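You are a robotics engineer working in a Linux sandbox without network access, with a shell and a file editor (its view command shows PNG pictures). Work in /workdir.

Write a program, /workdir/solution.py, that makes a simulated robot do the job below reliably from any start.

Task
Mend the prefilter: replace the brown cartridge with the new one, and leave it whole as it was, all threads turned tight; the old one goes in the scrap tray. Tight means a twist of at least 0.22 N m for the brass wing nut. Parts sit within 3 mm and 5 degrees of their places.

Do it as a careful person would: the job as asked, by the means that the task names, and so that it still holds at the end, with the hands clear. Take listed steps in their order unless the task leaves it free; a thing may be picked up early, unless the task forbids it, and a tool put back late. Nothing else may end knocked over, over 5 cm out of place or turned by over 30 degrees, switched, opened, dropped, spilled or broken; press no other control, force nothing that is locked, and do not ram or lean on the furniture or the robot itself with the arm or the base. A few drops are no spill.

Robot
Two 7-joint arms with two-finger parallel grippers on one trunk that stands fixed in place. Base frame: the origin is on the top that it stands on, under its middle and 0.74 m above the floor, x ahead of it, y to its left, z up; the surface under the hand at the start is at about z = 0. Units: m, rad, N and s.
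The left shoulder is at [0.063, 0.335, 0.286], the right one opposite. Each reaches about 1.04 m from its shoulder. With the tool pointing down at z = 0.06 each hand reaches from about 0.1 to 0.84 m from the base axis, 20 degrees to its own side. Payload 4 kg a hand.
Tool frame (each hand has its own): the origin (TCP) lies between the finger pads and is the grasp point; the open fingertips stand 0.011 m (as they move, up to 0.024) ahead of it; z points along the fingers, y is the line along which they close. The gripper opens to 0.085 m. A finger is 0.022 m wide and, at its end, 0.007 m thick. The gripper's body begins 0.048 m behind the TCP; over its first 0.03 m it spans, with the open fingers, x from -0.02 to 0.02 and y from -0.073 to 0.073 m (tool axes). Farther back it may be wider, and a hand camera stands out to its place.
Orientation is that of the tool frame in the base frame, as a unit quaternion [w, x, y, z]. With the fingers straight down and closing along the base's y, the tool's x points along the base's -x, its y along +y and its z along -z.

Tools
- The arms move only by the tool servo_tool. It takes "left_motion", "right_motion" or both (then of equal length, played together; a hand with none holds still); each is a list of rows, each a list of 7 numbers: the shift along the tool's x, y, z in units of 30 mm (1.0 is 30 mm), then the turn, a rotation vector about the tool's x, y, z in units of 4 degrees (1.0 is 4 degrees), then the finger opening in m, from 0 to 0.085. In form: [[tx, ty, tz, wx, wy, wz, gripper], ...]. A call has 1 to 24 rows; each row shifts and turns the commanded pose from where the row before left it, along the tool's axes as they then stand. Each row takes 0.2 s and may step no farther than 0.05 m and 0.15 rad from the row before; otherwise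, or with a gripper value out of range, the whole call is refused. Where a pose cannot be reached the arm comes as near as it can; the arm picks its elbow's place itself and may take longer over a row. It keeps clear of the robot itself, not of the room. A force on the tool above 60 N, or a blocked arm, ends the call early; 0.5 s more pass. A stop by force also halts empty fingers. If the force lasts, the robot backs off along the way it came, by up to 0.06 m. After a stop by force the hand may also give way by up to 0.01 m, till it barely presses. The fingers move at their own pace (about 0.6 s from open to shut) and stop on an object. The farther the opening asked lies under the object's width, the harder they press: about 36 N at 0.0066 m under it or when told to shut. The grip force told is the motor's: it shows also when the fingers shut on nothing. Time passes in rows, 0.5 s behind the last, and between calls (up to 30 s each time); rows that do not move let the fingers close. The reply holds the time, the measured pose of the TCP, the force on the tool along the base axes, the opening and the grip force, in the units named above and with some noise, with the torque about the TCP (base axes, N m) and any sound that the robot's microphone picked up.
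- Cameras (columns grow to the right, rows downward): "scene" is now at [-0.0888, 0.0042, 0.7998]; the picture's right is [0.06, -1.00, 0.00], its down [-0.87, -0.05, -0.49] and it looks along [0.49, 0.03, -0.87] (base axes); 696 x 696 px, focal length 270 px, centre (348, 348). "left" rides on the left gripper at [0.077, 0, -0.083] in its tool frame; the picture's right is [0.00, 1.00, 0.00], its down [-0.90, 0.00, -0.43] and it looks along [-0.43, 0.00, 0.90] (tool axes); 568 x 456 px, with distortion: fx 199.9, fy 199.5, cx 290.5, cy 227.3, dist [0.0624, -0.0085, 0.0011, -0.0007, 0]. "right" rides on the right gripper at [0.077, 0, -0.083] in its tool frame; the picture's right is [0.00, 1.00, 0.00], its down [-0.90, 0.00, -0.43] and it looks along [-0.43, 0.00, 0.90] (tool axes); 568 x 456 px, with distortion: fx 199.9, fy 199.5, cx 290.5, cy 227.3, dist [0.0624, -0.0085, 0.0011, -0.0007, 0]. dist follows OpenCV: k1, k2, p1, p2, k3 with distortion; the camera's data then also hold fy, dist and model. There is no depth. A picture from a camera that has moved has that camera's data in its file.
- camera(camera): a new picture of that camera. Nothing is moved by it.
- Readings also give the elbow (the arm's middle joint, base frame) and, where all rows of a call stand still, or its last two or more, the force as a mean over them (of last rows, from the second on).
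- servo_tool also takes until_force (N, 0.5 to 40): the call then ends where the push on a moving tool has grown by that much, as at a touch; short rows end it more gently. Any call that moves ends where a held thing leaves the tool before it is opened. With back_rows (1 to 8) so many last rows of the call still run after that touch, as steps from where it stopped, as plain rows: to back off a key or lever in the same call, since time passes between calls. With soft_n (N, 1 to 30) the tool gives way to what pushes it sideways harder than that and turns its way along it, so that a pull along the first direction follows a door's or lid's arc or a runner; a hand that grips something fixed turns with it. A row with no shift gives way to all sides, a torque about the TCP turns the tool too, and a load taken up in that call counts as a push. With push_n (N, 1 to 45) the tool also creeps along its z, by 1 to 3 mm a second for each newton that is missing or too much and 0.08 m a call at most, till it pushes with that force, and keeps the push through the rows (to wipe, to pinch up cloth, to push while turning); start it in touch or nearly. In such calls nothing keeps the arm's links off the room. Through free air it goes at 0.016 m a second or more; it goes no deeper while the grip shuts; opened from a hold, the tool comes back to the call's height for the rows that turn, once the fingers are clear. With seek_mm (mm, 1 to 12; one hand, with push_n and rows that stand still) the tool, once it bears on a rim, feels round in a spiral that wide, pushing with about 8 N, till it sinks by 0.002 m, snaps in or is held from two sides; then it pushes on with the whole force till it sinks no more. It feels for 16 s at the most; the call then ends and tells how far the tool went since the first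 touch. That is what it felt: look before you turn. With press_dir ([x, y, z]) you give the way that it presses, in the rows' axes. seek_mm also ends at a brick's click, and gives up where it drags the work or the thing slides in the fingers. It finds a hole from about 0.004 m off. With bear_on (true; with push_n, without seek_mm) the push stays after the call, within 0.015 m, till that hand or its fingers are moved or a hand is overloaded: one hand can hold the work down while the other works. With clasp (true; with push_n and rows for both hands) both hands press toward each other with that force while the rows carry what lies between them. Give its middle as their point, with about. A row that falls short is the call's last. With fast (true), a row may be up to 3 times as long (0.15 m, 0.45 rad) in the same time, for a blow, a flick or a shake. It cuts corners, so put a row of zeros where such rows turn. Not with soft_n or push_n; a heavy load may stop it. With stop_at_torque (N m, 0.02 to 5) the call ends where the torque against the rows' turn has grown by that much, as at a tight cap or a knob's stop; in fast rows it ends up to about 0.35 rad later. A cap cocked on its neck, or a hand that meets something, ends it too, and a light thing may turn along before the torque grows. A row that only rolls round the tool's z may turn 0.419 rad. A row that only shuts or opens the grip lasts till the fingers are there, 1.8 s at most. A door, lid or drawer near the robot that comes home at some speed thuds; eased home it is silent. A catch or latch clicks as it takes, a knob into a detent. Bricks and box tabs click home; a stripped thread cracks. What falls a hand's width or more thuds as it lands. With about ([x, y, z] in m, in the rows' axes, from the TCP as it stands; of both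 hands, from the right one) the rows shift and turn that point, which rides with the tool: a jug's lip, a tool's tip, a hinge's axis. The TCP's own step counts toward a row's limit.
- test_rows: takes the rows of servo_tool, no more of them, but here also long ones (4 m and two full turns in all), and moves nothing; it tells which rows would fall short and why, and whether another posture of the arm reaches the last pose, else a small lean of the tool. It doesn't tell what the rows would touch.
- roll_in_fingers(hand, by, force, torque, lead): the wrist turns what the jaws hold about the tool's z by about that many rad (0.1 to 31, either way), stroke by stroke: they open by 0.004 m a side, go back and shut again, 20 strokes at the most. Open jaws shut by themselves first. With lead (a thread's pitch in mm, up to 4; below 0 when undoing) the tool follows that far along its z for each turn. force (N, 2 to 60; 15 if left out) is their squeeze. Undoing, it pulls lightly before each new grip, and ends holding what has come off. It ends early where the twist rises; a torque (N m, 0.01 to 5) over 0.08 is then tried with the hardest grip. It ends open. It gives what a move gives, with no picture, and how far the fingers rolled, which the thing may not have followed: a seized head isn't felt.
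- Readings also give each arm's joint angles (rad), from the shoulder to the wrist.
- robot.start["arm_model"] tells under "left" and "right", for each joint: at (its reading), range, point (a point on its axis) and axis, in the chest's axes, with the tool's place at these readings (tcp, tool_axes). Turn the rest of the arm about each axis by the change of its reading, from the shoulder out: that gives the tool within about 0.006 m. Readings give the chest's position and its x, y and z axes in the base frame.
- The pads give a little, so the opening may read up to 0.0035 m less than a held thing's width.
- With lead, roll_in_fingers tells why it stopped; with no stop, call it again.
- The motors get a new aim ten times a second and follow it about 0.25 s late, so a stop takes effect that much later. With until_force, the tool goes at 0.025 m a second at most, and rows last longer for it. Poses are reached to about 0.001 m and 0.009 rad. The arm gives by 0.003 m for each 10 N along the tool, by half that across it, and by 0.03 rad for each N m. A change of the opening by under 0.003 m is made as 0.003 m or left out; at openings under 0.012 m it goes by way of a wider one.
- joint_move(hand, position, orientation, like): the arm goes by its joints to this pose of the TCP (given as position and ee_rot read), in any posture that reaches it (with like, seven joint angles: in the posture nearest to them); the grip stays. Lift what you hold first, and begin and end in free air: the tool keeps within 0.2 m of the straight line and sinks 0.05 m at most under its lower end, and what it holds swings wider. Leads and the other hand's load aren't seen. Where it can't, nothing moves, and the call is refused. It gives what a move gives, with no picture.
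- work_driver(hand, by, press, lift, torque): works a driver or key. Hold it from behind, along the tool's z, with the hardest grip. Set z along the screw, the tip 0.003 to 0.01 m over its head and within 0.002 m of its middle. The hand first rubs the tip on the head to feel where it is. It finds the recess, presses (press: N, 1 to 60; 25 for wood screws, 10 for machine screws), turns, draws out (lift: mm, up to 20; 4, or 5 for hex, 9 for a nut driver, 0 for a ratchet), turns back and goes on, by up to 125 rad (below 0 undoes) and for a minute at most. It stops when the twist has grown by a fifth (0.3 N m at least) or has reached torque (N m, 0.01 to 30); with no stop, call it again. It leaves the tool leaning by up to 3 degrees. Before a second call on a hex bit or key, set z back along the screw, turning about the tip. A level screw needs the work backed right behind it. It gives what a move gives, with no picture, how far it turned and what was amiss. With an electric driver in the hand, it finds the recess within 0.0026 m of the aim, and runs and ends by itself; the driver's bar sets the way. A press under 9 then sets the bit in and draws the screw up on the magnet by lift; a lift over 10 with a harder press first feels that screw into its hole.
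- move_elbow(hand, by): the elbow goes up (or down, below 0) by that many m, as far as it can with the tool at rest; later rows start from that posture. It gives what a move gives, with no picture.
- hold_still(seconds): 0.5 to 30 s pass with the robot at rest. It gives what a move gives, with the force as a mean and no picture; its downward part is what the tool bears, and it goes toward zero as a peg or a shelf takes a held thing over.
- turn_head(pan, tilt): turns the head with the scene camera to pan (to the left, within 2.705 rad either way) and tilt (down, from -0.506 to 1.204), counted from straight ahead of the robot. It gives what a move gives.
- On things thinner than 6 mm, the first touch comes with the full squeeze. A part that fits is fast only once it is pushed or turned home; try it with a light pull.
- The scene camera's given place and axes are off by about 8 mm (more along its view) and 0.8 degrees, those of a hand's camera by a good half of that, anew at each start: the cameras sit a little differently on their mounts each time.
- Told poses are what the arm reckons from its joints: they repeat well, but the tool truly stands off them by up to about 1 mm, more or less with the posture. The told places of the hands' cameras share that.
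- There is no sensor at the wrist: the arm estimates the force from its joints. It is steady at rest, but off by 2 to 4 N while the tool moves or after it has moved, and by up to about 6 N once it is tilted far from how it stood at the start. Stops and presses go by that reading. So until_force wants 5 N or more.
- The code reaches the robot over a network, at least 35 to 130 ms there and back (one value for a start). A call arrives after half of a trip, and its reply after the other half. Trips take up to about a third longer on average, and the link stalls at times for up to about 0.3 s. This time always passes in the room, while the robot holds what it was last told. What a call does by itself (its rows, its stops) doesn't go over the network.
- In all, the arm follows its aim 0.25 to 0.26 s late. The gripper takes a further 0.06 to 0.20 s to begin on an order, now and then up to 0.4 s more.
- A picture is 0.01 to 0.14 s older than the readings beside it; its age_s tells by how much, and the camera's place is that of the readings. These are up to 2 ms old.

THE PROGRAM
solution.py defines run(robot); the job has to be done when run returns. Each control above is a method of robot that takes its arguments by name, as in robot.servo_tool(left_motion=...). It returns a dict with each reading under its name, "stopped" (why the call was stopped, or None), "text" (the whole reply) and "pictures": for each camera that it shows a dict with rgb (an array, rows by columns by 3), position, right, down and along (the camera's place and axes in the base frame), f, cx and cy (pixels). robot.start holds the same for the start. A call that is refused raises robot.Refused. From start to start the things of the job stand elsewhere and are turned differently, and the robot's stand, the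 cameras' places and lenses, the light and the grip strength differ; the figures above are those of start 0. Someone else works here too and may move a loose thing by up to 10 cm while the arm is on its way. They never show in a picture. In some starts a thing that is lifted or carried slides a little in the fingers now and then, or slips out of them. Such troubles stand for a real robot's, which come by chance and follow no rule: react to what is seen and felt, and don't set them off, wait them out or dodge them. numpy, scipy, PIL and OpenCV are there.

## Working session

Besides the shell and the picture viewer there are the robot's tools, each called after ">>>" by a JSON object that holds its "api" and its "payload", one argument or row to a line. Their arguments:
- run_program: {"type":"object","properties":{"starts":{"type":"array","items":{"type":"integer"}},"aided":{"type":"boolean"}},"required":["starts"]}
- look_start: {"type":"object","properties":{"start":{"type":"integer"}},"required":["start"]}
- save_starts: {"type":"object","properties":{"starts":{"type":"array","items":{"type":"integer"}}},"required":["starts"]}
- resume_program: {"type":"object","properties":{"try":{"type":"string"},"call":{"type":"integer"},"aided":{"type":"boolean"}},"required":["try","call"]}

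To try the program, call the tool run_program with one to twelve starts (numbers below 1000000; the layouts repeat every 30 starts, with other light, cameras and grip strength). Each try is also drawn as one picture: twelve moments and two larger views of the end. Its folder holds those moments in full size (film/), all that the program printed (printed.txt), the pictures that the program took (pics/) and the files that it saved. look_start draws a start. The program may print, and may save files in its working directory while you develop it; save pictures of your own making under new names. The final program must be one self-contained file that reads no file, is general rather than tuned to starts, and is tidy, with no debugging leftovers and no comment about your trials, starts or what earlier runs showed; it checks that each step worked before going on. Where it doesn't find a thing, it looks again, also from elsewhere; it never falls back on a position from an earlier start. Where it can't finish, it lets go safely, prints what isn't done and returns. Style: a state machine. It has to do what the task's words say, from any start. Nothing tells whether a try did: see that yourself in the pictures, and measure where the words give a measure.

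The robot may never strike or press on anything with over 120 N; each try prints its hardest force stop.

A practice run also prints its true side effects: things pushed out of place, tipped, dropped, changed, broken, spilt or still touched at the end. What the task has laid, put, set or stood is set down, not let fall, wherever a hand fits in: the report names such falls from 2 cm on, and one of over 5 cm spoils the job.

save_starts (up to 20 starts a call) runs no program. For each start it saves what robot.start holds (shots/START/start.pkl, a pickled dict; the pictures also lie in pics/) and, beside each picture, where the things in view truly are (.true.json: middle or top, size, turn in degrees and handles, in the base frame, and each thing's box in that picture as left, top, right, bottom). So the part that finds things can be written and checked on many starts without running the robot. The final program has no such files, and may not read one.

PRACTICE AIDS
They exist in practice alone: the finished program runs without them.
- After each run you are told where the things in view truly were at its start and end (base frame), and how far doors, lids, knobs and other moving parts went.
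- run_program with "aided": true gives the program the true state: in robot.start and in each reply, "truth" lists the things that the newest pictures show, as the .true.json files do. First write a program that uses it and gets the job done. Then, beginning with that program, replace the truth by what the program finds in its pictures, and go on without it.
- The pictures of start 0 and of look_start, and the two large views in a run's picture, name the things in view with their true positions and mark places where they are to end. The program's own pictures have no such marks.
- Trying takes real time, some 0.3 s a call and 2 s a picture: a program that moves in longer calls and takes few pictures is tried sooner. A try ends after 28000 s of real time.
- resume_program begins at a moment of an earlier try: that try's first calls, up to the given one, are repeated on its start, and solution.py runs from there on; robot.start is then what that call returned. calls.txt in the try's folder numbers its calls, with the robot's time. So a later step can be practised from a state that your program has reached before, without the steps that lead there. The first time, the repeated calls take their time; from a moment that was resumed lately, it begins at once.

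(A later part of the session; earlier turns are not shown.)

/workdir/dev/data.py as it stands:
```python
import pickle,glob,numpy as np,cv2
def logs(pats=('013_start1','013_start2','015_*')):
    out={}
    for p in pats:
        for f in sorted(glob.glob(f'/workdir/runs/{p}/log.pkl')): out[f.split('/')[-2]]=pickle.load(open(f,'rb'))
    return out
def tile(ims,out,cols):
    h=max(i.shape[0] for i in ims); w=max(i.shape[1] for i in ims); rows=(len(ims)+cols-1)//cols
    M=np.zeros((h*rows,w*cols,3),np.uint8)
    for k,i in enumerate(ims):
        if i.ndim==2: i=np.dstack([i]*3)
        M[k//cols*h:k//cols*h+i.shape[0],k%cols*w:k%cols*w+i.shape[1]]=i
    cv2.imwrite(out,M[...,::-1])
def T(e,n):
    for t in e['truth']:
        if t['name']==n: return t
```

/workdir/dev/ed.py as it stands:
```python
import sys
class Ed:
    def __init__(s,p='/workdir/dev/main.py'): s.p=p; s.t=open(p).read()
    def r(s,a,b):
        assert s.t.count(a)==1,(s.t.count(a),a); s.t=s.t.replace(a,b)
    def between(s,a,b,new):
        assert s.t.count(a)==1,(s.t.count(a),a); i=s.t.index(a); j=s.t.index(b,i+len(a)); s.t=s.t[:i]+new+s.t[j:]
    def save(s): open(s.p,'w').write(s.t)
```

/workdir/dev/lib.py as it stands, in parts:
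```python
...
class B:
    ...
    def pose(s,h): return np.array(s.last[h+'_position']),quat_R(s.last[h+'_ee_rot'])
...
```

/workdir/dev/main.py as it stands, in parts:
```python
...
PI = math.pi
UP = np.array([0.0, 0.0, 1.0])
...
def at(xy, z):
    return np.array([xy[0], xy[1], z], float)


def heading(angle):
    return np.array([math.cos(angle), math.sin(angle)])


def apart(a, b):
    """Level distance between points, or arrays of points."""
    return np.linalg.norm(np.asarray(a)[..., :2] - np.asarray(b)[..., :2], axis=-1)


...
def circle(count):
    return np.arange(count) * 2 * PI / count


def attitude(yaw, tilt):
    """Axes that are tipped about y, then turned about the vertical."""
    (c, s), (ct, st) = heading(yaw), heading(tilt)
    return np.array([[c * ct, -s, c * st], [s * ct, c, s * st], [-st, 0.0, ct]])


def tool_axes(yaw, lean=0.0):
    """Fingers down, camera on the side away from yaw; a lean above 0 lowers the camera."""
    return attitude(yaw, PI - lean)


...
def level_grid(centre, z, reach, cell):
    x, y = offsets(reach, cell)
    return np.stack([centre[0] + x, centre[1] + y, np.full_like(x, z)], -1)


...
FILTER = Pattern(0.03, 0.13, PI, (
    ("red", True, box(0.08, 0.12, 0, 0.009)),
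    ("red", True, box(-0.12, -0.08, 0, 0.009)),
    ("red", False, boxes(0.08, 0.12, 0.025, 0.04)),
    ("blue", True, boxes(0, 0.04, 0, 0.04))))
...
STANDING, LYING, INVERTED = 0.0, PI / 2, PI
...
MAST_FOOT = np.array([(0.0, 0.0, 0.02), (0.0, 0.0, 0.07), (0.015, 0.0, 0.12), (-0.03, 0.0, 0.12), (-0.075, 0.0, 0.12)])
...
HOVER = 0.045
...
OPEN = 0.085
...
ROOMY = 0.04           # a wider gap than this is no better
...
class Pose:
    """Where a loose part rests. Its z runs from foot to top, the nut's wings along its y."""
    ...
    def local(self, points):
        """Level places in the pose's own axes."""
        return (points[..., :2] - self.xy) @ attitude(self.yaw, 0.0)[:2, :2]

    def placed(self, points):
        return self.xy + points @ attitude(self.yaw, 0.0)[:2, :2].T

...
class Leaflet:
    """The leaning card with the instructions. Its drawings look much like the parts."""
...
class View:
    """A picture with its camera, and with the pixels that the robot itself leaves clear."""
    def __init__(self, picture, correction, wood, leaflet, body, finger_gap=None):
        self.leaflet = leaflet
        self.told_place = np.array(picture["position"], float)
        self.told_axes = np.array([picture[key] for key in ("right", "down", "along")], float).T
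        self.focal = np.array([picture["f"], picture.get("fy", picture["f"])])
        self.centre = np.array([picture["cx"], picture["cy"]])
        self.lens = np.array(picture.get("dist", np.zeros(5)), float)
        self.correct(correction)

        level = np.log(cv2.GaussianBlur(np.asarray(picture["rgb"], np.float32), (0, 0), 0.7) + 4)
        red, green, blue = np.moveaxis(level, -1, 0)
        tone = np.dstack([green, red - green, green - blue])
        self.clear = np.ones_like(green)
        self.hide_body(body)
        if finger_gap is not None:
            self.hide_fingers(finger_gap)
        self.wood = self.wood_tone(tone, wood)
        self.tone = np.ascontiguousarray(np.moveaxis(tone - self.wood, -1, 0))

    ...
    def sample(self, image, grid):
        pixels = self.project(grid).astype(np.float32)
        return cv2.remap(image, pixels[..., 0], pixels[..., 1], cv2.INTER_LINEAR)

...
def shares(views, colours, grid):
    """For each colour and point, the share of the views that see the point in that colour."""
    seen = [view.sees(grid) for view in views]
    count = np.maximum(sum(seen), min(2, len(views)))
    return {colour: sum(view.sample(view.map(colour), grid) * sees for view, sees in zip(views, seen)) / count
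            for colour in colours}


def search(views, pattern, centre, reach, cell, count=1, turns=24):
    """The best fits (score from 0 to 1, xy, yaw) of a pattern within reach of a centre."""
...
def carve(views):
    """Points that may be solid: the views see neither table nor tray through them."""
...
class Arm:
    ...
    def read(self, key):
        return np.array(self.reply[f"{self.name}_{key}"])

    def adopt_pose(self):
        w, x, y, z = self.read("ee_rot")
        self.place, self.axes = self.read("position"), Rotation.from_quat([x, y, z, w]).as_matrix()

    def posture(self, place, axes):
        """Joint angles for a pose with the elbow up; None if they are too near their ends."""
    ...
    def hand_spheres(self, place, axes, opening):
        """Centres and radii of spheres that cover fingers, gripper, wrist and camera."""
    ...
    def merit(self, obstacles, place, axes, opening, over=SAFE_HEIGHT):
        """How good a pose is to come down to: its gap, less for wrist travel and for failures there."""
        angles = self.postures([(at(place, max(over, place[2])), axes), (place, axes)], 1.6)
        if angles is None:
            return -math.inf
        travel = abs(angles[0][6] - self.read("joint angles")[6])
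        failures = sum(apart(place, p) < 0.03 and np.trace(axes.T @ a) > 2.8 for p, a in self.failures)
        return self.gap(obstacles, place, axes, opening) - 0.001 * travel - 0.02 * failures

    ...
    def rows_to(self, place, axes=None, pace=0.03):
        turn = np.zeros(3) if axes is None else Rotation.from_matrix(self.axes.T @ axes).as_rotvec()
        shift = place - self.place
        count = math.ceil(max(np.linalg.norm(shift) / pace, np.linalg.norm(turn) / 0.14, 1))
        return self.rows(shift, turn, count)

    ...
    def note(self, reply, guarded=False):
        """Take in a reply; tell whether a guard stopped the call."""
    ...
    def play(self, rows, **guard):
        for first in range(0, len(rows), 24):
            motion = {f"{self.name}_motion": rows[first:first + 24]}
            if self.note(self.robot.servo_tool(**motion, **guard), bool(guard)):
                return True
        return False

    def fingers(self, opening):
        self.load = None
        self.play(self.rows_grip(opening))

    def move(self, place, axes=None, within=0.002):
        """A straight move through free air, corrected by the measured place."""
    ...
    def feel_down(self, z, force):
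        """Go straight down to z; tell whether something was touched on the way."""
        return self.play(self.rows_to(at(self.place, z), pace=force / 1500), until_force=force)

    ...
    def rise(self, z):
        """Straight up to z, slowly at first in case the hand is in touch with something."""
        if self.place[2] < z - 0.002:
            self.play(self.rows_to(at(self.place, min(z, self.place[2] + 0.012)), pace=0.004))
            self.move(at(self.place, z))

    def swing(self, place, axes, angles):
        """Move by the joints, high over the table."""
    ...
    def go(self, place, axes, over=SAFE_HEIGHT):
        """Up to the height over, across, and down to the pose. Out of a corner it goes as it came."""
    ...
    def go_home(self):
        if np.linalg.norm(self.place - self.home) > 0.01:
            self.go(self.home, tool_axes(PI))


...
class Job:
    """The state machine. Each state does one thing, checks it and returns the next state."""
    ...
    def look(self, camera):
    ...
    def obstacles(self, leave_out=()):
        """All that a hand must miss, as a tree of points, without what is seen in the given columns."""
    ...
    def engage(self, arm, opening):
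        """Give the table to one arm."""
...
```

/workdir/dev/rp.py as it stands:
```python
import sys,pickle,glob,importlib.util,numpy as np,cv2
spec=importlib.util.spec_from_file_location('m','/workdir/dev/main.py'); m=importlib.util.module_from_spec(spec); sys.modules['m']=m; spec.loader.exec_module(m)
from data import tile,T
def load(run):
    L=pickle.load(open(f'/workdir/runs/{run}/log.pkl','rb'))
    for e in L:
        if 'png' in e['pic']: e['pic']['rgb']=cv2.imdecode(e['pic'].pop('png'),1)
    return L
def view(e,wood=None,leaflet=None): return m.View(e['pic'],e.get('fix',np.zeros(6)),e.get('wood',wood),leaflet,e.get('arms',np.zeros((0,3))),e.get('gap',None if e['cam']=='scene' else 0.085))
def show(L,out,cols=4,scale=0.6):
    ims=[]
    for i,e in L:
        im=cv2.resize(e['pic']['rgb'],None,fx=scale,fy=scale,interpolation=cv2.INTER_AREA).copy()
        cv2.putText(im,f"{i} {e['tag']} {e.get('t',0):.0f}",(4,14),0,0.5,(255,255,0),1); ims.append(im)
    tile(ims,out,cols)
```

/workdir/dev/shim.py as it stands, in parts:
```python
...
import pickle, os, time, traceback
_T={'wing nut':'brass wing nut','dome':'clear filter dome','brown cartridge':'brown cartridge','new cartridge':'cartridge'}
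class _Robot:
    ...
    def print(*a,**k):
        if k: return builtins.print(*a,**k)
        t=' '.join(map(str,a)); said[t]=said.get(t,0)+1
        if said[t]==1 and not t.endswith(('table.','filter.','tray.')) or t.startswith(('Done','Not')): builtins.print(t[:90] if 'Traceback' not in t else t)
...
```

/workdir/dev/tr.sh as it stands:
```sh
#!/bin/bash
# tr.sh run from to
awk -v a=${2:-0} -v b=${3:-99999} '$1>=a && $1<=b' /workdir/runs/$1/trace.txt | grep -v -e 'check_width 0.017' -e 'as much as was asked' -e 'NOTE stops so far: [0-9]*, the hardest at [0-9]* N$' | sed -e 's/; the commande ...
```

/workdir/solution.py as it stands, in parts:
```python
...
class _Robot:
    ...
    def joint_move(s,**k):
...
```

View /workdir/dev/m1.png

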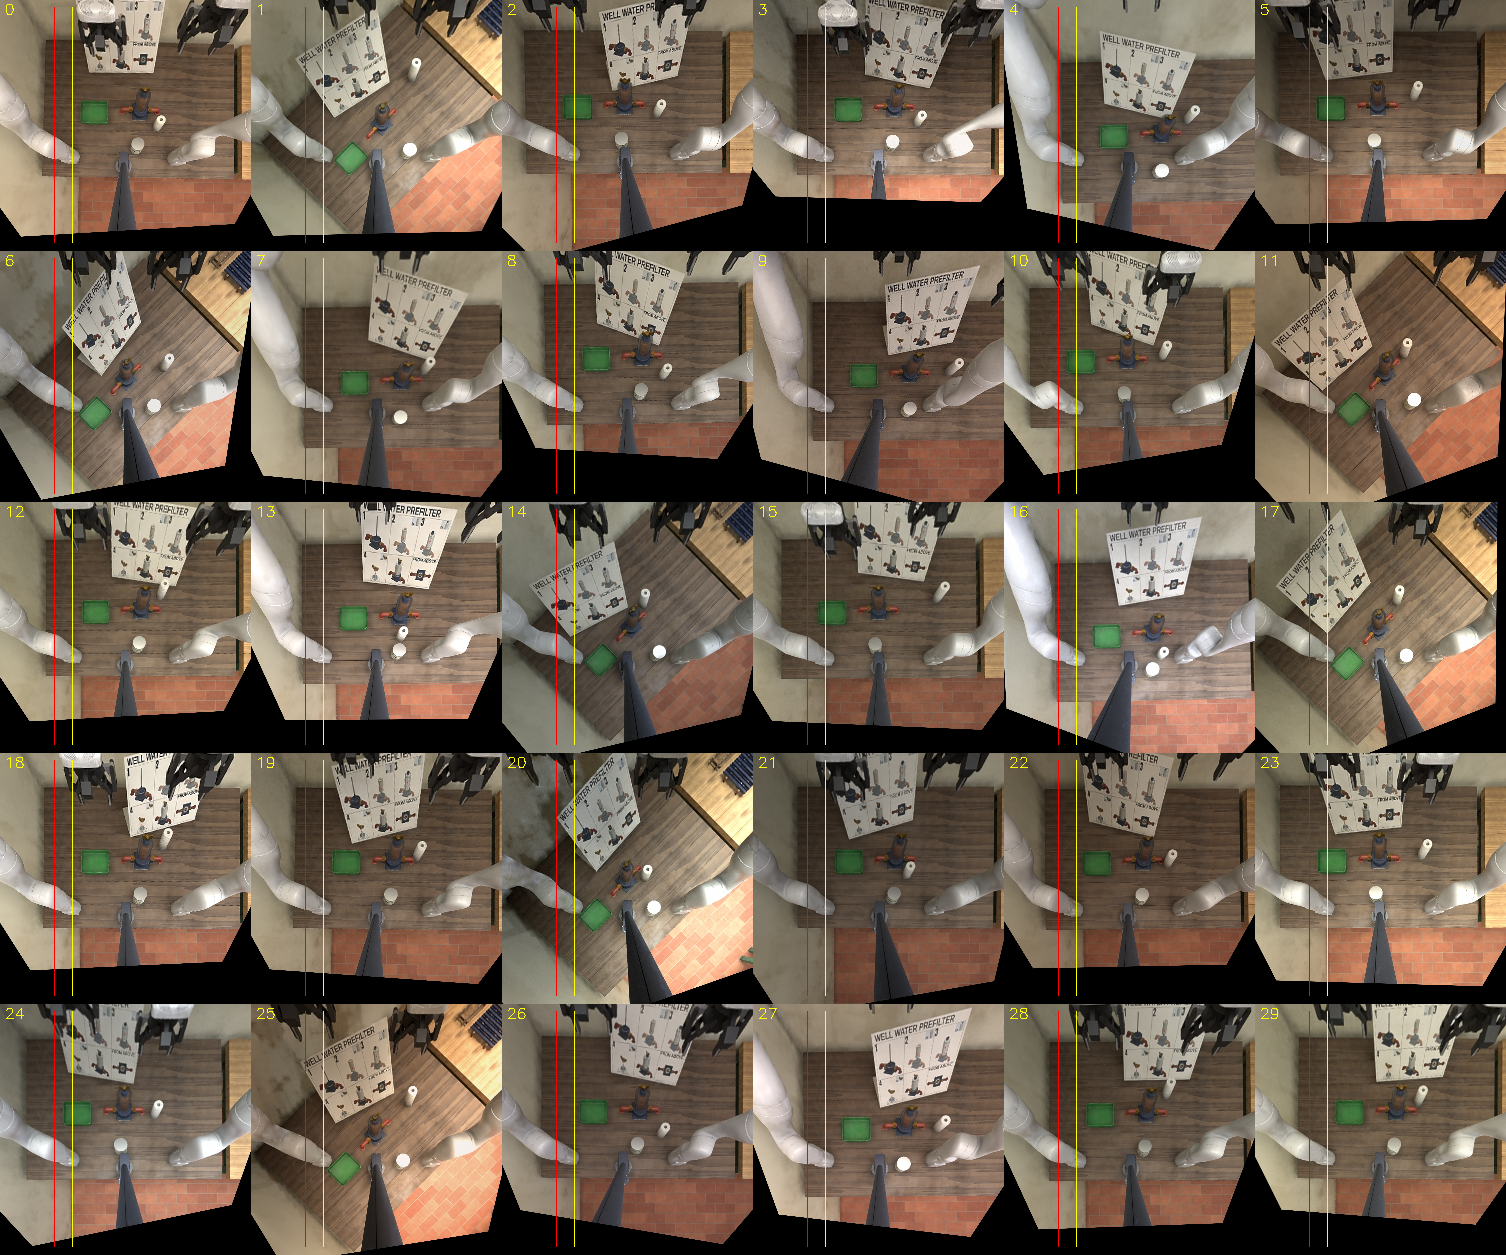

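```bash
cd /workdir; grep -B6 -A3 -m1 'leant' runs/025_start26/trace.txt | cut -c1-250; grep -m2 leant runs/013_start4/printed.txt | cut -c1-300; grep -B3 -A3 'search confirm z0.026' runs/02[4-7]*/trace.txt | cut -c1-220;  grep -B3 -A3 'search confirm z0.040' runs/02[4-7]*/trace.txt | cut -c1-220
```

```text
 338.0       search examine_nut z0.011 n1 0.83@0.435,-0.373
 338.0    examine at [ 0.435 -0.375] -> [ 0.435  -0.3732] yaw 243 tilt 90 | true [0.436, -0.373, 0.009] yaw -27.0 tilt 90
 338.0 pick wing nut
 338.0    choose_grip right [ 0.431 -0.381  0.024] z [ 0.26  0.5  -0.83] w 0.052 result 0.0 merit 0.039
 363.2    check_width 0.0516 z 0.0231 Tz 0.18
 365.4 park wing nut
 397.7    NOTE the right wrist leant on something, up to 9 N | stopped in row 8 (right hand): the force on the tool changed by as much as was asked; the commanded pose now lies on the row's line, as far along as the tool got
 398.9    release at [0.4933 0.0123 0.0208]
 403.4    set_down [0.4855 0.0248] yaw 120 tilt 0 seen None | true [0.436, -0.373, 0.009] yaw -27.0 tilt 90
 403.4 find wing nut
  NOTE 91.6 ['the left upper arm leant on something, up to 79 N', 'hardest press of base, trunk or arm so far: 76 N', 'stops so far: 3, the hardest at 79 N', 'stopped in row 4 (left hand): the arm was blocked (upper arm on something outside); the commanded pose is now the measured one']
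  NOTE 92.8 ['the left upper arm leant on something, up to 9 N', 'hardest press of base, trunk or arm so far: 76 N', 'stops so far: 3, the hardest at 79 N']
runs/026_start25/trace.txt- 124.0    examine at [-0.056 -0.196] -> [-0.148 -0.189] yaw 142 tilt 90 | true [0.421, -0.202, 0.055] yaw -162.0 tilt 0
runs/026_start25/trace.txt- 124.0 pick new cartridge
runs/026_start25/trace.txt- 124.0    choose_hold right [-0.18  -0.164  0.031] z [ 0.44 -0.35 -0.83] w 0.052 o 0.082 result 0.0 merit -0.015
runs/026_start25/trace.txt: 140.3       search confirm z0.026 n1 0.00@-0.154,-0.185
runs/026_start25/trace.txt- 140.3    TROUBLE Trouble('the new cartridge is not where it was') [-0.179 -0.164  0.075] [0.28 0.27 0.45]
runs/026_start25/trace.txt- 140.3 back_off new cartridge
runs/026_start25/trace.txt- 145.7 find new cartridge
--
runs/026_start25/trace.txt- 159.5    examine at [-0.148 -0.189] -> [-0.152 -0.19 ] yaw 136 tilt 90 | true [0.421, -0.202, 0.055] yaw -162.0 tilt 0
runs/026_start25/trace.txt- 159.5 pick new cartridge
runs/026_start25/trace.txt- 159.5    choose_hold right [-0.181 -0.162  0.031] z [ 0.41 -0.39 -0.83] w 0.052 o 0.082 result 0.0 merit -0.037
runs/026_start25/trace.txt: 178.8       search confirm z0.026 n1 0.00@-0.158,-0.190
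runs/026_start25/trace.txt- 178.8    TROUBLE Trouble('the new cartridge is not where it was') [-0.18  -0.163  0.076] [0.28 0.27 0.45]
runs/026_start25/trace.txt- 178.8 back_off new cartridge
runs/026_start25/trace.txt- 184.3 find new cartridge
runs/026_start9/trace.txt- 583.7    examine at [ 0.3   -0.644] -> [ 0.325 -0.662] yaw 214 tilt 90 | true [0.327, -0.658, 0.039] yaw 125.0 tilt 90
runs/026_start9/trace.txt- 583.7 pick dome
runs/026_start9/trace.txt- 583.7    choose_hold right [ 0.325 -0.662  0.048] z [-0. -0. -1.] w 0.075 o 0.085 result 1.6 merit 0.040
runs/026_start9/trace.txt: 604.3       search confirm z0.040 n1 0.33@0.319,-0.666
runs/026_start9/trace.txt- 609.2    check_width 0.0756 z 0.0480 Tz -0.02
runs/026_start9/trace.txt- 611.3 park dome
runs/026_start9/trace.txt- 612.4    NOTE stopped in row 1 (right hand): the held thing left the tool; the commanded pose is now the measured one
--
runs/026_start9/trace.txt- 649.3    examine at [ 0.336 -0.676] -> [ 0.335 -0.673] yaw 212 tilt 90 | true [0.338, -0.671, 0.039] yaw 122.0 tilt 90
runs/026_start9/trace.txt- 649.3 pick dome
runs/026_start9/trace.txt- 649.3    choose_hold right [ 0.335 -0.673  0.048] z [-0. -0. -1.] w 0.075 o 0.085 result 1.6 merit 0.040
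runs/026_start9/trace.txt: 668.6       search confirm z0.040 n1 0.31@0.329,-0.677
runs/026_start9/trace.txt- 673.7    check_width 0.0756 z 0.0480 Tz -0.03
runs/026_start9/trace.txt- 675.7 park dome
runs/026_start9/trace.txt- 679.2    NOTE stopped in row 8 (right hand): the force on the tool changed by as much as was asked; the commanded pose now lies on the row's line, as far along as the tool got
--
runs/026_start9/trace.txt- 699.8    examine at [ 0.335 -0.673] -> [ 0.336 -0.677] yaw 182 tilt 90 | true [0.339, -0.677, 0.037] yaw 92.0 tilt 90
runs/026_start9/trace.txt- 699.8 pick dome
runs/026_start9/trace.txt- 699.8    choose_hold right [ 0.26  -0.68   0.048] z [ 0.56  0.02 -0.83] w 0.035 o 0.065 result 0.0 merit 0.038
runs/026_start9/trace.txt: 724.3       search confirm z0.040 n1 0.23@0.330,-0.677
runs/026_start9/trace.txt- 729.2    check_width 0.036 z 0.0481 Tz -0.08
runs/026_start9/trace.txt- 731.1 park dome
runs/026_start9/trace.txt- 738.8    NOTE stopped in row 7 (right hand): the force on the tool changed by as much as was asked; the commanded pose now lies on the row's line, as far along as the tool got
--
runs/026_start9/trace.txt- 815.6    examine at [ 0.408 -0.528] -> [ 0.429 -0.642] yaw 22 tilt 90 | true [0.428, -0.643, 0.039] yaw 112.0 tilt 90
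runs/026_start9/trace.txt- 815.6 pick dome
runs/026_start9/trace.txt- 815.6    choose_hold right [ 0.429 -0.642  0.048] z [-0. -0. -1.] w 0.075 o 0.085 result 1.6 merit 0.040
runs/026_start9/trace.txt: 834.9       search confirm z0.040 n1 0.52@0.427,-0.644
runs/026_start9/trace.txt- 840.0    check_width 0.0768 z 0.0475 Tz -0.17
runs/026_start9/trace.txt- 841.9 park dome
runs/026_start9/trace.txt- 847.1    NOTE stopped in row 8 (right hand): the force on the tool changed by as much as was asked; the commanded pose now lies on the row's line, as far along as the tool got
--
runs/026_start9/trace.txt- 866.5    examine at [ 0.429 -0.642] -> [ 0.424 -0.642] yaw 112 tilt 90 | true [0.427, -0.644, 0.039] yaw -158.0 tilt 90
runs/026_start9/trace.txt- 866.5 pick dome
runs/026_start9/trace.txt- 866.5    choose_hold right [ 0.396 -0.572  0.048] z [ 0.21 -0.52 -0.83] w 0.035 o 0.065 result 0.0 merit 0.040
runs/026_start9/trace.txt: 886.2       search confirm z0.040 n1 0.33@0.422,-0.636
runs/026_start9/trace.txt- 891.0    check_width 0.0355 z 0.0484 Tz -0.16
runs/026_start9/trace.txt- 892.9 park dome
runs/026_start9/trace.txt- 912.4    NOTE stopped in row 7 (right hand): the force on the tool changed by as much as was asked; the commanded pose now lies on the row's line, as far along as the tool got
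```

```bash
cd /workdir/dev; cat > t8.py <<'E'
import sys,numpy as np,cv2
from rp import *
ims=[]
for run in sys.argv[1:]:
    L=[e for e in load(run) if e['tag']=='survey']
    woods={}; V=[]
    for e in L:
        v=m.View(e['pic'],np.zeros(6),woods.get(e['cam']),None,e['arms'],e['gap']); woods.setdefault(e['cam'],v.wood); V.append(v)
    P=m.carve(V)
    g=m.level_grid(m.WORKSPACE,0.0,0.7,0.01)
    top=np.full(g.shape[:2],-1.0)
    for p in P:
        i,j=np.round((p[:2]-g[0,0,:2])/0.01).astype(int); top[i,j]=max(top[i,j],p[2])
    im=cv2.applyColorMap(np.clip(top/0.38*255,0,255).astype(np.uint8),cv2.COLORMAP_JET)[...,::-1].copy(); im[top<0]=0
    im=cv2.resize(im[::-1,::-1],None,fx=2.5,fy=2.5,interpolation=0)
    g=m.level_grid(m.WORKSPACE,0.0,0.7,0.004)
    ims+=[V[0].sample(np.ascontiguousarray(L[0]['pic']['rgb']),g)[::-1,::-1].copy(),im]
tile(ims,'m1.png',4)
E
python t8.py 027_start31 027_start37 027_start38 027_start41 026_start4 026_start6
```

```text
(no output)
```

View /workdir/dev/m1.png

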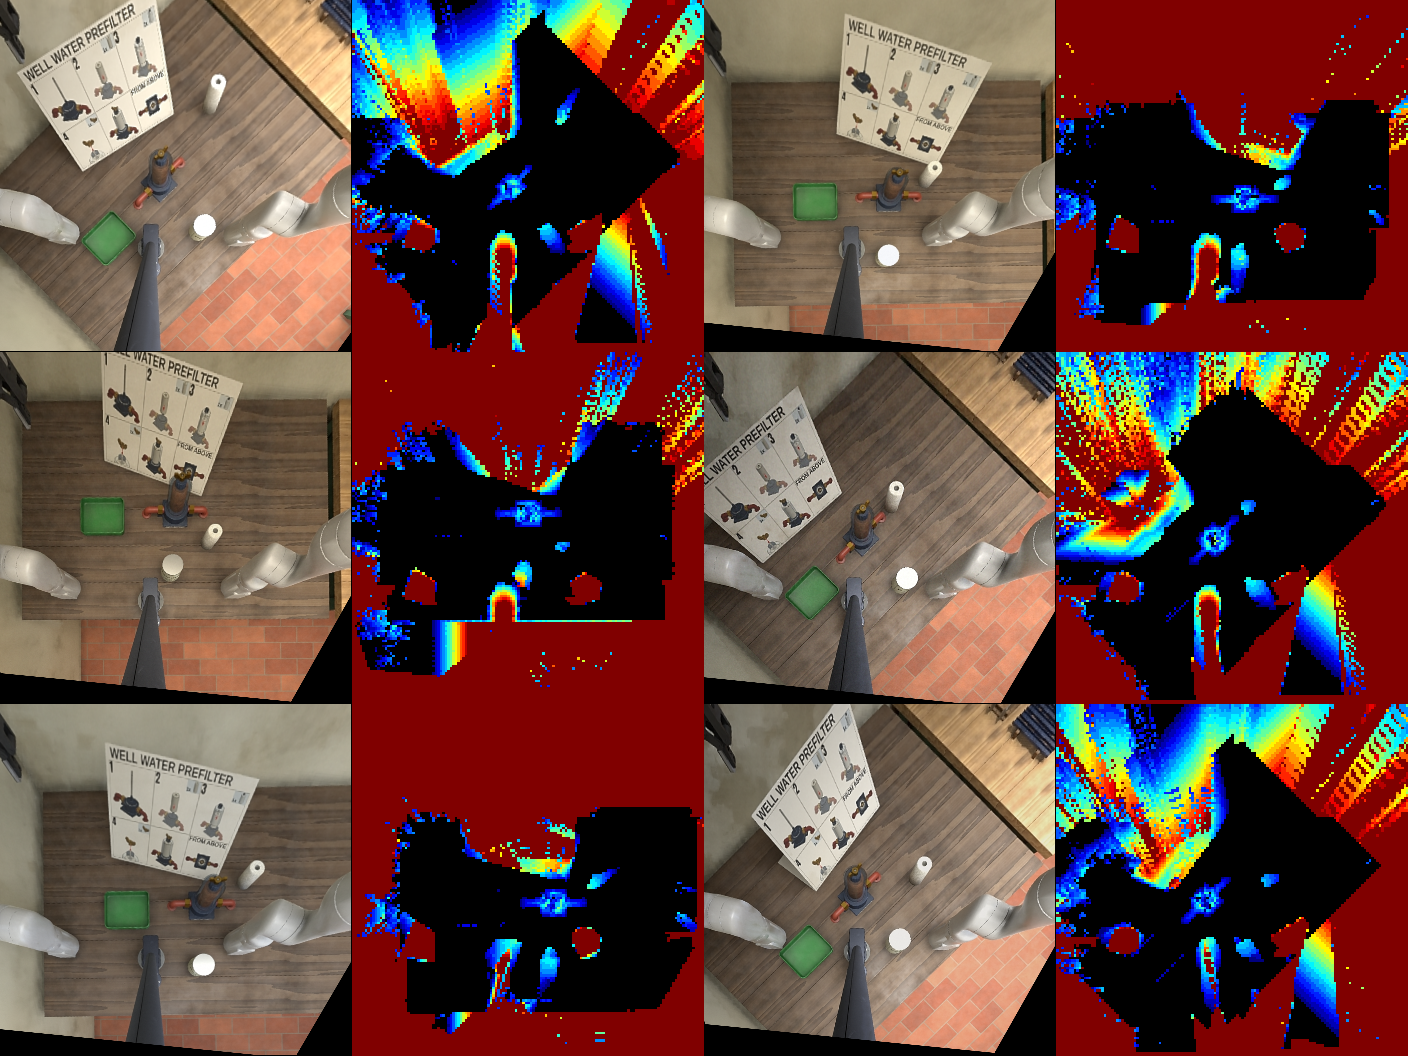

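```bash
ls -la /workdir/dev/m1.png /workdir/dev/main.py
```

```text
-rw-r--r-- 1 agent agent 1423126 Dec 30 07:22 /workdir/dev/m1.png
-rw-r--r-- 1 agent agent   64763 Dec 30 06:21 /workdir/dev/main.py
```

```bash
cd /workdir/dev; ./tr.sh 027_start37 200 480 200 | grep -v search | head -60; cat > t9.py <<'E'
import sys,glob,numpy as np,cv2,math
from rp import *
def edge(views,origin,yaw):
    ahead,across=np.meshgrid(np.arange(0.25,0.8,0.005),np.arange(-0.6,0.6,0.01),indexing='ij')
    grid=m.at(origin,0)+np.dstack([ahead,across,0*ahead])@m.attitude(yaw,0).T
    w=m.shares(views,['wood'],grid)['wood']
    drop=np.clip(cv2.blur(w[:-6]-w[6:],(5,3)),0,1).mean(1)
    k=drop.argmax(); return ahead[k+3,0],drop[k],np.max(np.where(abs(np.arange(len(drop))-k)>10,drop,0))
for run in sorted(glob.glob('/workdir/runs/02[67]*')):
    run=run.split('/')[-1]
    L=[e for e in load(run) if e['tag']=='survey']
    woods={}; V=[]
    for e in L:
        v=m.View(e['pic'],np.zeros(6),woods.get(e['cam']),None,e['arms'],e['gap']); woods.setdefault(e['cam'],v.wood); V.append(v)
    xy=np.array(T(L[-1],'brass wing nut')['centre'][:2])
    pipes=m.search(V,m.FILTER,xy,0.002,0.002)[0][2]
    s,lxy,lyaw=m.search(V,m.LEAFLET_FOOT,m.WORKSPACE,0.5,0.007,turns=72)[0]
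    for v in V: v.leaflet=m.Leaflet(lxy,lyaw)
    front=pipes-math.pi/2
    print(run,xy,round(math.degrees(front),1),[np.round(edge(V,xy,front+t),3) for t in (0,math.pi/2,-math.pi/2)])
E
python t9.py
```

```text
 208.1 park wing nut
 226.8 release at [ 0.3897 -0.5402 0.027 ]
 228.8 set_down [ 0.39 -0.54] yaw 270 tilt 0 seen [ 0.3896 -0.54 ] yaw 270 tilt 0 | true [0.39, -0.541, 0.012] yaw 1.0 tilt 0
 228.8 take_off dome
 228.8 choose_hold right [ 0.21 -0.15 0.196] z [-0. 0. -1.] w 0.035 o 0.065 result 0.0 merit 0.040
 245.0 check_width 0.0348 z 0.1960 Tz 0.17
 248.3 park dome
 262.6 release at [ 0.3299 -0.0205 0.1507]
 264.9 set_down [ 0.33 -0.02] yaw 0 tilt 0 seen [ 0.3302 -0.0202] yaw 0 tilt 0 | true [0.33, -0.019, 0.074] yaw -93.0 tilt 0
 264.9 take_off brown cartridge
 264.9 tray_spot left 0.037 [0.215 0.145] yaw 150 tilt 0 tray [0.19 0.145] yaw 0 tilt 0
 264.9 choose_hold left [ 0.21 -0.15 0.164] z [-0. 0. -1.] w 0.052 o 0.082 result 0.0 merit 0.040
 289.8 check_width 0.0515 z 0.1652 Tz 0.06
 293.0 tray_spot left 0.037 [0.215 0.145] yaw 30 tilt 0 tray [0.19 0.145] yaw 0 tilt 0
 293.0 scrap brown cartridge
 293.0 tray_spot left 0.037 [0.215 0.145] yaw 30 tilt 0 tray [0.19 0.145] yaw 0 tilt 0
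 308.0 release at [0.2152 0.1446 0.1159]
 310.1 set_down [0.215 0.145] yaw 30 tilt 0 seen [0.214 0.143] yaw 30 tilt 0 | true [0.215, 0.145, 0.059] yaw -62.0 tilt 0
 310.1 pick new cartridge
 310.1 choose_hold right [ 0.272 -0.296 0.111] z [-0.15 -0.26 -0.96] w 0.052 o 0.082 result 0.0 merit 0.040
 331.7 check_width 0.0525 z 0.1111 Tz 0.14
 333.6 park new cartridge
 357.7 release at [0.3706 0.1201 0.1107]
 359.8 set_down [0.37 0.12] yaw 240 tilt 0 seen None | true [0.273, -0.296, 0.055] yaw -94.0 tilt 0
 359.8 find new cartridge
 374.0 examine at [0.37 0.12] -> [0.37 0.118] yaw 0 tilt 0 | true [0.371, 0.12, 0.055] yaw 146.0 tilt 0
 374.0 pick new cartridge
 374.0 choose_hold right [0.37 0.118 0.111] z [-0. 0. -1.] w 0.052 o 0.082 result 0.0 merit 0.040
 385.2 centre_over [0.372 0.118] yaw 0 tilt 0 | true [0.371, 0.12, 0.055] yaw 146.0 tilt 0
 390.0 check_width 0.0525 z 0.1111 Tz 0.16
 391.9 mount new cartridge
 411.4 release at [ 0.2101 -0.1496 0.1642]
 411.4 pick dome
 411.4 choose_hold right [ 0.33 -0.02 0.151] z [-0. 0. -1.] w 0.035 o 0.065 result 0.0 merit 0.040
 424.2 centre_over [ 0.3305 -0.02 ] yaw 0 tilt 0 | true [0.33, -0.019, 0.074] yaw -93.0 tilt 0
 429.2 check_width 0.036 z 0.1509 Tz -0.12
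 431.3 mount dome
 448.0 release at [ 0.2098 -0.1495 0.1962]
 448.0 pick wing nut
 448.0 choose_hold right [ 0.39 -0.54 0.026] z [ 0. 0. -1.] w 0.0176 o 0.048 result 0.0 merit 0.039
 468.2 centre_over [ 0.3898 -0.5402] yaw 270 tilt 0 | true [0.39, -0.541, 0.012] yaw 1.0 tilt 0
 475.2 mount wing nut
026_start13 [ 0.31 -0.15] 0.0 [array([0.485, 0.242, 0.172]), array([0.635, 0.3  , 0.197]), array([0.625, 0.483, 0.091])]
026_start25 [0.219 0.007] 45.0 [array([0.36 , 0.106, 0.098]), array([0.485, 0.124, 0.119]), array([0.62 , 0.503, 0.092])]
026_start27 [ 0.26 -0.15] 0.0 [array([0.315, 0.188, 0.181]), array([0.64 , 0.338, 0.205]), array([0.625, 0.286, 0.087])]
026_start4 [ 0.21 -0.2 ] 0.0 [array([0.47 , 0.232, 0.189]), array([0.64 , 0.256, 0.164]), array([0.63 , 0.392, 0.09 ])]
026_start6 [0.219 0.007] 45.0 [array([0.43, 0.16, 0.1 ]), array([0.615, 0.142, 0.138]), array([0.64 , 0.402, 0.095])]
026_start9 [ 0.26 -0.2 ] 0.0 [array([0.48 , 0.228, 0.151]), array([0.63 , 0.309, 0.16 ]), array([0.63 , 0.45 , 0.065])]
027_start31 [ 0.255 -0.028] 45.0 [array([0.435, 0.104, 0.081]), array([0.63 , 0.191, 0.129]), array([0.655, 0.363, 0.169])]
027_start32 [0.36 0.  ] 0.0 [array([0.45 , 0.144, 0.084]), array([0.615, 0.208, 0.152]), array([0.62 , 0.526, 0.078])]
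027_start33 [ 0.36 -0.1 ] 0.0 [array([0.475, 0.174, 0.055]), array([0.625, 0.193, 0.155]), array([0.64 , 0.442, 0.076])]
027_start35 [0.36 0.  ] 0.0 [array([0.47 , 0.224, 0.066]), array([0.64 , 0.174, 0.125]), array([0.615, 0.493, 0.087])]
027_start37 [ 0.21 -0.15] 0.0 [array([0.37 , 0.273, 0.177]), array([0.635, 0.242, 0.106]), array([0.61 , 0.404, 0.131])]
027_start38 [ 0.36 -0.1 ] 0.0 [array([0.465, 0.152, 0.074]), array([0.58 , 0.176, 0.127]), array([0.615, 0.492, 0.051])]
027_start40 [0.36 0.  ] 0.0 [array([0.47 , 0.158, 0.088]), array([0.485, 0.138, 0.134]), array([0.62 , 0.528, 0.083])]
027_start41 [ 0.255 -0.028] 45.0 [array([0.48 , 0.269, 0.059]), array([0.635, 0.182, 0.12 ]), array([0.625, 0.522, 0.105])]
```

```bash
cd /workdir; cp dev/main.py solution.py; cat >> solution.py <<'E'

def run(robot):
    job=Job(robot); L,R=job.left,job.right
    f=[t for t in robot.start['truth'] if t['name']=='brass wing nut'][0]['centre']
    print('filter',f,'links',L.links,L.shoulder)
    L.go_home(); R.go_home()
    print('home elbow',L.read('elbow'),L.read('joint angles'))
    diag=abs(f[0]-0.219)<0.005 or abs(f[0]-0.255)<0.003
    for arm,place,yaw in ([(R,(0.45,-0.02,0.4),PI/4)] if diag else [(L,(0.45,0.30,0.42),PI/2),(R,(0.58,-0.62,0.35),0.0)]):
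        axes=tool_axes(yaw,-PI/2) if tool_axes(yaw,-PI/2)[:2,2]@heading(yaw)>0 else tool_axes(yaw,PI/2)
        if axes[2,0]<0: axes=axes@np.diag([-1,-1,1.0])
        x,y,z,w=Rotation.from_matrix(axes).as_quat().tolist()
        arm.fingers(0.0)
        try:
            arm.note(robot.joint_move(hand=arm.name,position=list(place),orientation=[w,x,y,z])); arm.adopt_pose()
            p0=arm.place.copy()
            hit=arm.play(arm.rows_to(arm.place+0.4*at(heading(yaw),0),pace=0.02),until_force=8)
            print(arm.name,hit,arm.read('position'),'dist from filter',(arm.read('position')[:2]-f[:2])@heading(yaw)+0.024,arm.reply['text'][-200:])
            arm.move(p0); arm.go_home()
        except Exception as e: print(repr(e))
E
```

```text
(no output)
```

>>> {"api": "run_program", "payload": {
  "starts": [4,7,0,6],
  "aided": true
}}

```text
start 4: the program ran to its end; ended at 62 s after 12 calls; force stops 0; side effects: none; picture: runs/028_start4/film.png
truly, at the start (base frame, m): cartridge middle [0.297, -0.366, 0.055], turned 118.0 degrees; clear filter dome middle [0.21, -0.2, 0.119], turned -90.0 degrees; brass wing nut middle [0.21, -0.2, 0.204], turned -90.0 degrees; brown cartridge middle [0.21, -0.2, 0.108], turned -90.0 degrees; scrap top [0.19, 0.09, 0.004], turned -90.0 degrees; leaflet middle [0.445, -0.077, 0.133], turned -105.0 degrees
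truly, at the end (base frame, m): cartridge middle [0.297, -0.366, 0.055], turned 118.0 degrees; clear filter dome middle [0.21, -0.2, 0.119], turned -90.0 degrees; brass wing nut middle [0.21, -0.2, 0.204], turned -90.0 degrees; brown cartridge middle [0.21, -0.2, 0.108], turned -90.0 degrees; scrap top [0.19, 0.09, 0.004], turned -90.0 degrees
filter [0.21, -0.2, 0.204] links [np.float64(0.42076803585823863), np.float64(0.3145006518276234), np.float64(0.30950027463638863)] [0.06   0.33   0.2859]
home elbow [-0.0169  0.356   0.6991] [ 0.265 -0.195  0.002  1.571  0.002  1.765 -0.264]
left True [0.4498 0.4261 0.4208] dist from filter 0.6501 , 1.0]]
head pan, tilt: [-0.222, 1.168]
stopped in row 7 (left hand): the force on the tool changed by as much as was asked; the commanded pose now lies on the row's line, as far along as the tool got
right True [ 0.6762 -0.6194  0.3494] dist from filter 0.4902000000000001  1.0]]
head pan, tilt: [-0.222, 1.168]
stopped in row 6 (right hand): the force on the tool changed by as much as was asked; the commanded pose now lies on the row's line, as far along as the tool got

start 7: the program ran to its end; ended at 63 s after 12 calls; force stops 0; side effects: none; picture: runs/028_start7/film.png
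truly, at the start (base frame, m): cartridge middle [0.273, -0.296, 0.055], turned -94.0 degrees; clear filter dome middle [0.21, -0.15, 0.119], turned -90.0 degrees; brass wing nut middle [0.21, -0.15, 0.204], turned -90.0 degrees; brown cartridge middle [0.21, -0.15, 0.108], turned -90.0 degrees; scrap top [0.19, 0.14, 0.004], turned -90.0 degrees; leaflet middle [0.49, -0.175, 0.133], turned -109.0 degrees
truly, at the end (base frame, m): cartridge middle [0.273, -0.296, 0.055], turned -94.0 degrees; clear filter dome middle [0.21, -0.15, 0.119], turned -90.0 degrees; brass wing nut middle [0.21, -0.15, 0.204], turned -90.0 degrees; brown cartridge middle [0.21, -0.15, 0.108], turned -90.0 degrees; scrap top [0.19, 0.14, 0.004], turned -90.0 degrees
filter [0.21, -0.15, 0.204] links [np.float64(0.42081095518058936), np.float64(0.3143411681596924), np.float64(0.30950008077543373)] [0.06   0.33   0.2859]
home elbow [-0.0161  0.356   0.6991] [ 0.267 -0.194  0.009  1.569 -0.002  1.766 -0.253]
left True [0.4501 0.4764 0.4199] dist from filter 0.6504 , 1.0]]
head pan, tilt: [-0.101, 1.08]
stopped in row 10 (left hand): the force on the tool changed by as much as was asked; the commanded pose now lies on the row's line, as far along as the tool got
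right True [ 0.6763 -0.6196  0.3495] dist from filter 0.49030000000000007 , 1.0]]
head pan, tilt: [-0.101, 1.08]
stopped in row 6 (right hand): the force on the tool changed by as much as was asked; the commanded pose now lies on the row's line, as far along as the tool got

start 0: the program ran to its end; ended at 70 s after 12 calls; force stops 0; side effects: none; picture: runs/028_start0/film.png
truly, at the start (base frame, m): cartridge middle [0.259, -0.21, 0.055], turned 42.0 degrees; clear filter dome middle [0.36, -0.1, 0.119], turned -90.0 degrees; brass wing nut middle [0.36, -0.1, 0.204], turned -90.0 degrees; brown cartridge middle [0.36, -0.1, 0.108], turned -90.0 degrees; scrap top [0.34, 0.19, 0.004], turned -90.0 degrees; scrap tray middle [0.34, 0.19, 0.015], turned -90.0 degrees; food tin middle [0.12, -0.08, 0.053], turned -97.0 degrees; leaflet middle [0.712, 0.025, 0.133], turned -89.0 degrees
truly, at the end (base frame, m): cartridge middle [0.259, -0.21, 0.055], turned 42.0 degrees; clear filter dome middle [0.36, -0.1, 0.119], turned -90.0 degrees; brass wing nut middle [0.36, -0.1, 0.204], turned -90.0 degrees; brown cartridge middle [0.36, -0.1, 0.108], turned -90.0 degrees; scrap top [0.34, 0.19, 0.004], turned -90.0 degrees
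filter [0.36, -0.1, 0.204] links [np.float64(0.4208592163657581), np.float64(0.3144420773369874), np.float64(0.30950042003202516)] [0.0599 0.33   0.286 ]
home elbow [-0.0171  0.3539  0.6988] [ 0.239 -0.192 -0.019  1.569  0.     1.765 -0.258]
left True [0.4503 0.5257 0.4199] dist from filter 0.6496999999999999 , 1.0]]
head pan, tilt: [0.059, 1.054]
stopped in row 12 (left hand): the force on the tool changed by as much as was asked; the commanded pose now lies on the row's line, as far along as the tool got
right True [ 0.826  -0.6196  0.3507] dist from filter 0.49  1.0]]
head pan, tilt: [0.059, 1.054]
stopped in row 13 (right hand): the force on the tool changed by as much as was asked; the commanded pose now lies on the row's line, as far along as the tool got

start 6: the program ran to its end; ended at 17 s after 4 calls; force stops 0; side effects: none; picture: runs/028_start6/film.png
truly, at the start (base frame, m): cartridge middle [0.295, -0.23, 0.055], turned -41.0 degrees; clear filter dome middle [0.219, 0.007, 0.119], turned -45.0 degrees; brass wing nut middle [0.219, 0.007, 0.204], turned -45.0 degrees; brown cartridge middle [0.219, 0.007, 0.108], turned -45.0 degrees; scrap top [0.0, 0.198, 0.004], turned -45.0 degrees; leaflet middle [0.469, 0.117, 0.133], turned -36.0 degrees
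truly, at the end (base frame, m): cartridge middle [0.295, -0.23, 0.055], turned -41.0 degrees; clear filter dome middle [0.219, 0.007, 0.119], turned -45.0 degrees; brass wing nut middle [0.219, 0.007, 0.204], turned -45.0 degrees; brown cartridge middle [0.219, 0.007, 0.108], turned -45.0 degrees; scrap top [0.0, 0.198, 0.004], turned -45.0 degrees; leaflet middle [0.469, 0.117, 0.133], turned -36.0 degrees
filter [0.219, 0.007, 0.204] links [np.float64(0.4207474539435741), np.float64(0.3144214687326551), np.float64(0.3095000646203487)] [0.06  0.33  0.286]
home elbow [-0.018  0.355  0.699] [ 0.243 -0.194 -0.01   1.571 -0.002  1.763 -0.255]
Refused('it found no way there; nothing moved')
```

```bash
cd /workdir/dev; cp main.py main_v3.py; cat > x.py <<'E'
from ed import Ed
e=Ed()
e.r('''WORKSPACE = np.array([0.3, -0.1])
''','''WORKSPACE = np.array([0.3, -0.1])
WALLS = np.array([0.49, 0.65])  # the filter is plumbed in this far from the walls beyond it and to its left
''')
e.r('''LIMB = 0.055           # radius that covers the arms and the foot of the head's mast
''','''LIMB = 0.055           # radius that covers the arms and the foot of the head's mast
ELBOW_ROOM = 0.085
''')
e.r('''class Arm:
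    """One arm.''','''class Obstacles:
    """What the arms must miss: a cloud of points, and the walls of the filter's corner."""

    def __init__(self, points, corner):
        self.tree, self.corner = cKDTree(points), corner

    def to_walls(self, points):
        return np.min(WALLS - self.corner.local(points), axis=-1)

    def distance(self, points, most=math.inf):
        return np.minimum(self.tree.query(points, distance_upper_bound=most)[0], self.to_walls(points))


class Arm:
    """One arm.''')
e.r('''        """The room round the hand in a pose; -inf in the table or where the other hand rests."""
        centres, radii = self.hand_spheres(place, axes, opening)
        if np.min(centres[:, 2] - radii) < 0 or np.min(apart(centres, self.neighbour)) < 0.145:
            return -math.inf
        return min(ROOMY, np.min(obstacles.query(centres, distance_upper_bound=0.1)[0] - radii))
''','''        """The room round the hand in a pose; -inf in the table, in a wall or where the other hand rests."""
        centres, radii = self.hand_spheres(place, axes, opening)
        in_furniture = np.any(np.minimum(centres[:, 2], obstacles.to_walls(centres) - 0.01) < radii)
        if in_furniture or np.min(apart(centres, self.neighbour)) < 0.145:
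            return -math.inf
        return min(ROOMY, np.min(obstacles.distance(centres, 0.1) - radii))

    def elbow(self, angles):
        return self.shoulder[:2] + self.links[0] * math.sin(angles[1]) * heading(self.side * angles[0])
''')
e.r('''        if angles is None:
            return -math.inf
        travel =''','''        if angles is None or any(obstacles.to_walls(self.elbow(entry)) < ELBOW_ROOM for entry in angles):
            return -math.inf
        travel =''')
e.r('''        self.rise(over)
        try:
            self.swing(above, axes, angles)
''','''        self.rise(over)
        halfway = (self.place + above) / 2
        arc = (apart(self.place, self.shoulder) + apart(above, self.shoulder)) / 2
        bulges = arc > max(0.48, apart(halfway, self.shoulder) + 0.02)
        if bulges and self.posture(halfway, axes) is not None:  # a wide swing could reach a wall
            self.swing(halfway, axes, self.posture(halfway, axes))
        try:
            self.swing(above, axes, angles)
''')
e.r('''        self.pipes = None       # yaw of the filter's pipes
''','''        self.corner = None      # the filter's pose: x towards the wall beyond it, y along its pipes
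''')
e.r('''                    self.pipes = search(self.views, FILTER, self.axis, 0.002, 0.002)[0][2]
''','''                    pipes = search(self.views, FILTER, self.axis, 0.002, 0.002)[0][2]
                    self.corner = Pose(self.axis, pipes - PI / 2)
''')
e.r('''        self.engage(arm, OPEN).go(grip.place + HOVER * UP, grip.axes)
        if self.fit''','''        self.engage(arm, grip.opening).go(grip.place + HOVER * UP, grip.axes)
        if self.fit''')
e.r('''        arm.fingers(grip.opening)
        if arm.feel_down(grip.place[2], 10) and''','''        if arm.feel_down(grip.place[2], 10) and''')
e.r('''np.minimum(obstacles.query(spots)[0], 0.14)''','''np.minimum(obstacles.distance(spots), 0.14)''')
e.r('''obstacles.query(at(xy, 0.0))[0] - radius''','''obstacles.distance(at(xy, 0.0)) - radius''')
e.r('''            if not arm.load:
                arm.fingers(min''','''            if not arm.load and not arm.opening:
                arm.fingers(min''')
e.r('''(self.left, (0.2, 0.15))]''','''(self.left, (0.28, 0.1))]''')
e.r('''        obstacles, options = self.obstacles(), []
''','''        obstacles, options = self.obstacles(), []
        xy = self.corner.placed(np.minimum(self.corner.local(xy), WALLS - 0.08))
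''')
e.r('''        along, across = abs(Pose(self.axis, self.pipes).local(xy))
        on_filter = max(along, across) < 0.04 or along < 0.125 and across < 0.014
        reach = min(apart(xy, arm.shoulder) for arm in self.arms)
        return not on_filter and 0.06 < reach < 0.72 and apart(xy, MAST_FOOT[0]) > 0.06
''','''        across, along = abs(self.corner.local(xy))
        on_filter = max(along, across) < 0.04 or along < 0.125 and across < 0.014
        in_room = np.all(self.corner.local(xy) < WALLS) and apart(xy, MAST_FOOT[0]) > 0.06
        return in_room and not on_filter and 0.06 < min(apart(xy, arm.shoulder) for arm in self.arms) < 0.72
''')
e.r('''        if search([self.look(arm.name)], pattern, pose.xy, 0.008, 0.002)[0][0] < 0.15:
''','''        score = search([self.look(arm.name)], pattern, pose.xy, 0.008, 0.002)[0][0]
        if score < (0.35 if pose.tilt == STANDING else 0.15):
''')
e.r('''        """All that a hand must miss, as a tree of points, without what is seen in the given columns."""''','''        """All that a hand must miss, without what is seen in the given columns."""''')
e.r('''        columns += [(self.axis + along * heading(self.pipes), 0.012, 0.046) for along in np.arange(-0.12, 0.125, 0.02)]
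        columns += [(self.axis + 0.045 * heading(self.pipes + PI / 4 + turn), 0.014, 0.03) for turn in circle(4)]
''','''        columns += [(self.corner.placed(np.array([0.0, y])), 0.012, 0.046) for y in np.linspace(-0.12, 0.12, 13)]
        columns += [(self.corner.placed(0.045 * heading(PI / 4 + turn)), 0.014, 0.03) for turn in circle(4)]
''')
e.r('''        return cKDTree(np.concatenate([points, firm]))''','''        return Obstacles(np.concatenate([points, firm]), self.corner)''')
e.save()
E
python x.py; grep -n 'pipes\|\.query' main.py; grep -n 'def wrap\|wrap(' main.py; awk 'length>120' main.py
```

```text
544:        return np.minimum(self.tree.query(points, distance_upper_bound=most)[0], self.to_walls(points))
794:        self.corner = None      # the filter's pose: x towards the wall beyond it, y along its pipes
874:                    pipes = search(self.views, FILTER, self.axis, 0.002, 0.002)[0][2]
875:                    self.corner = Pose(self.axis, pipes - PI / 2)
40:def wrap(angle):
        floating = self.covers(local, 0.03) & (local[:, 0] < 0) & ((points - self.foot)[:, :2] @ self.axes[:2, 0] > -0.02)
```

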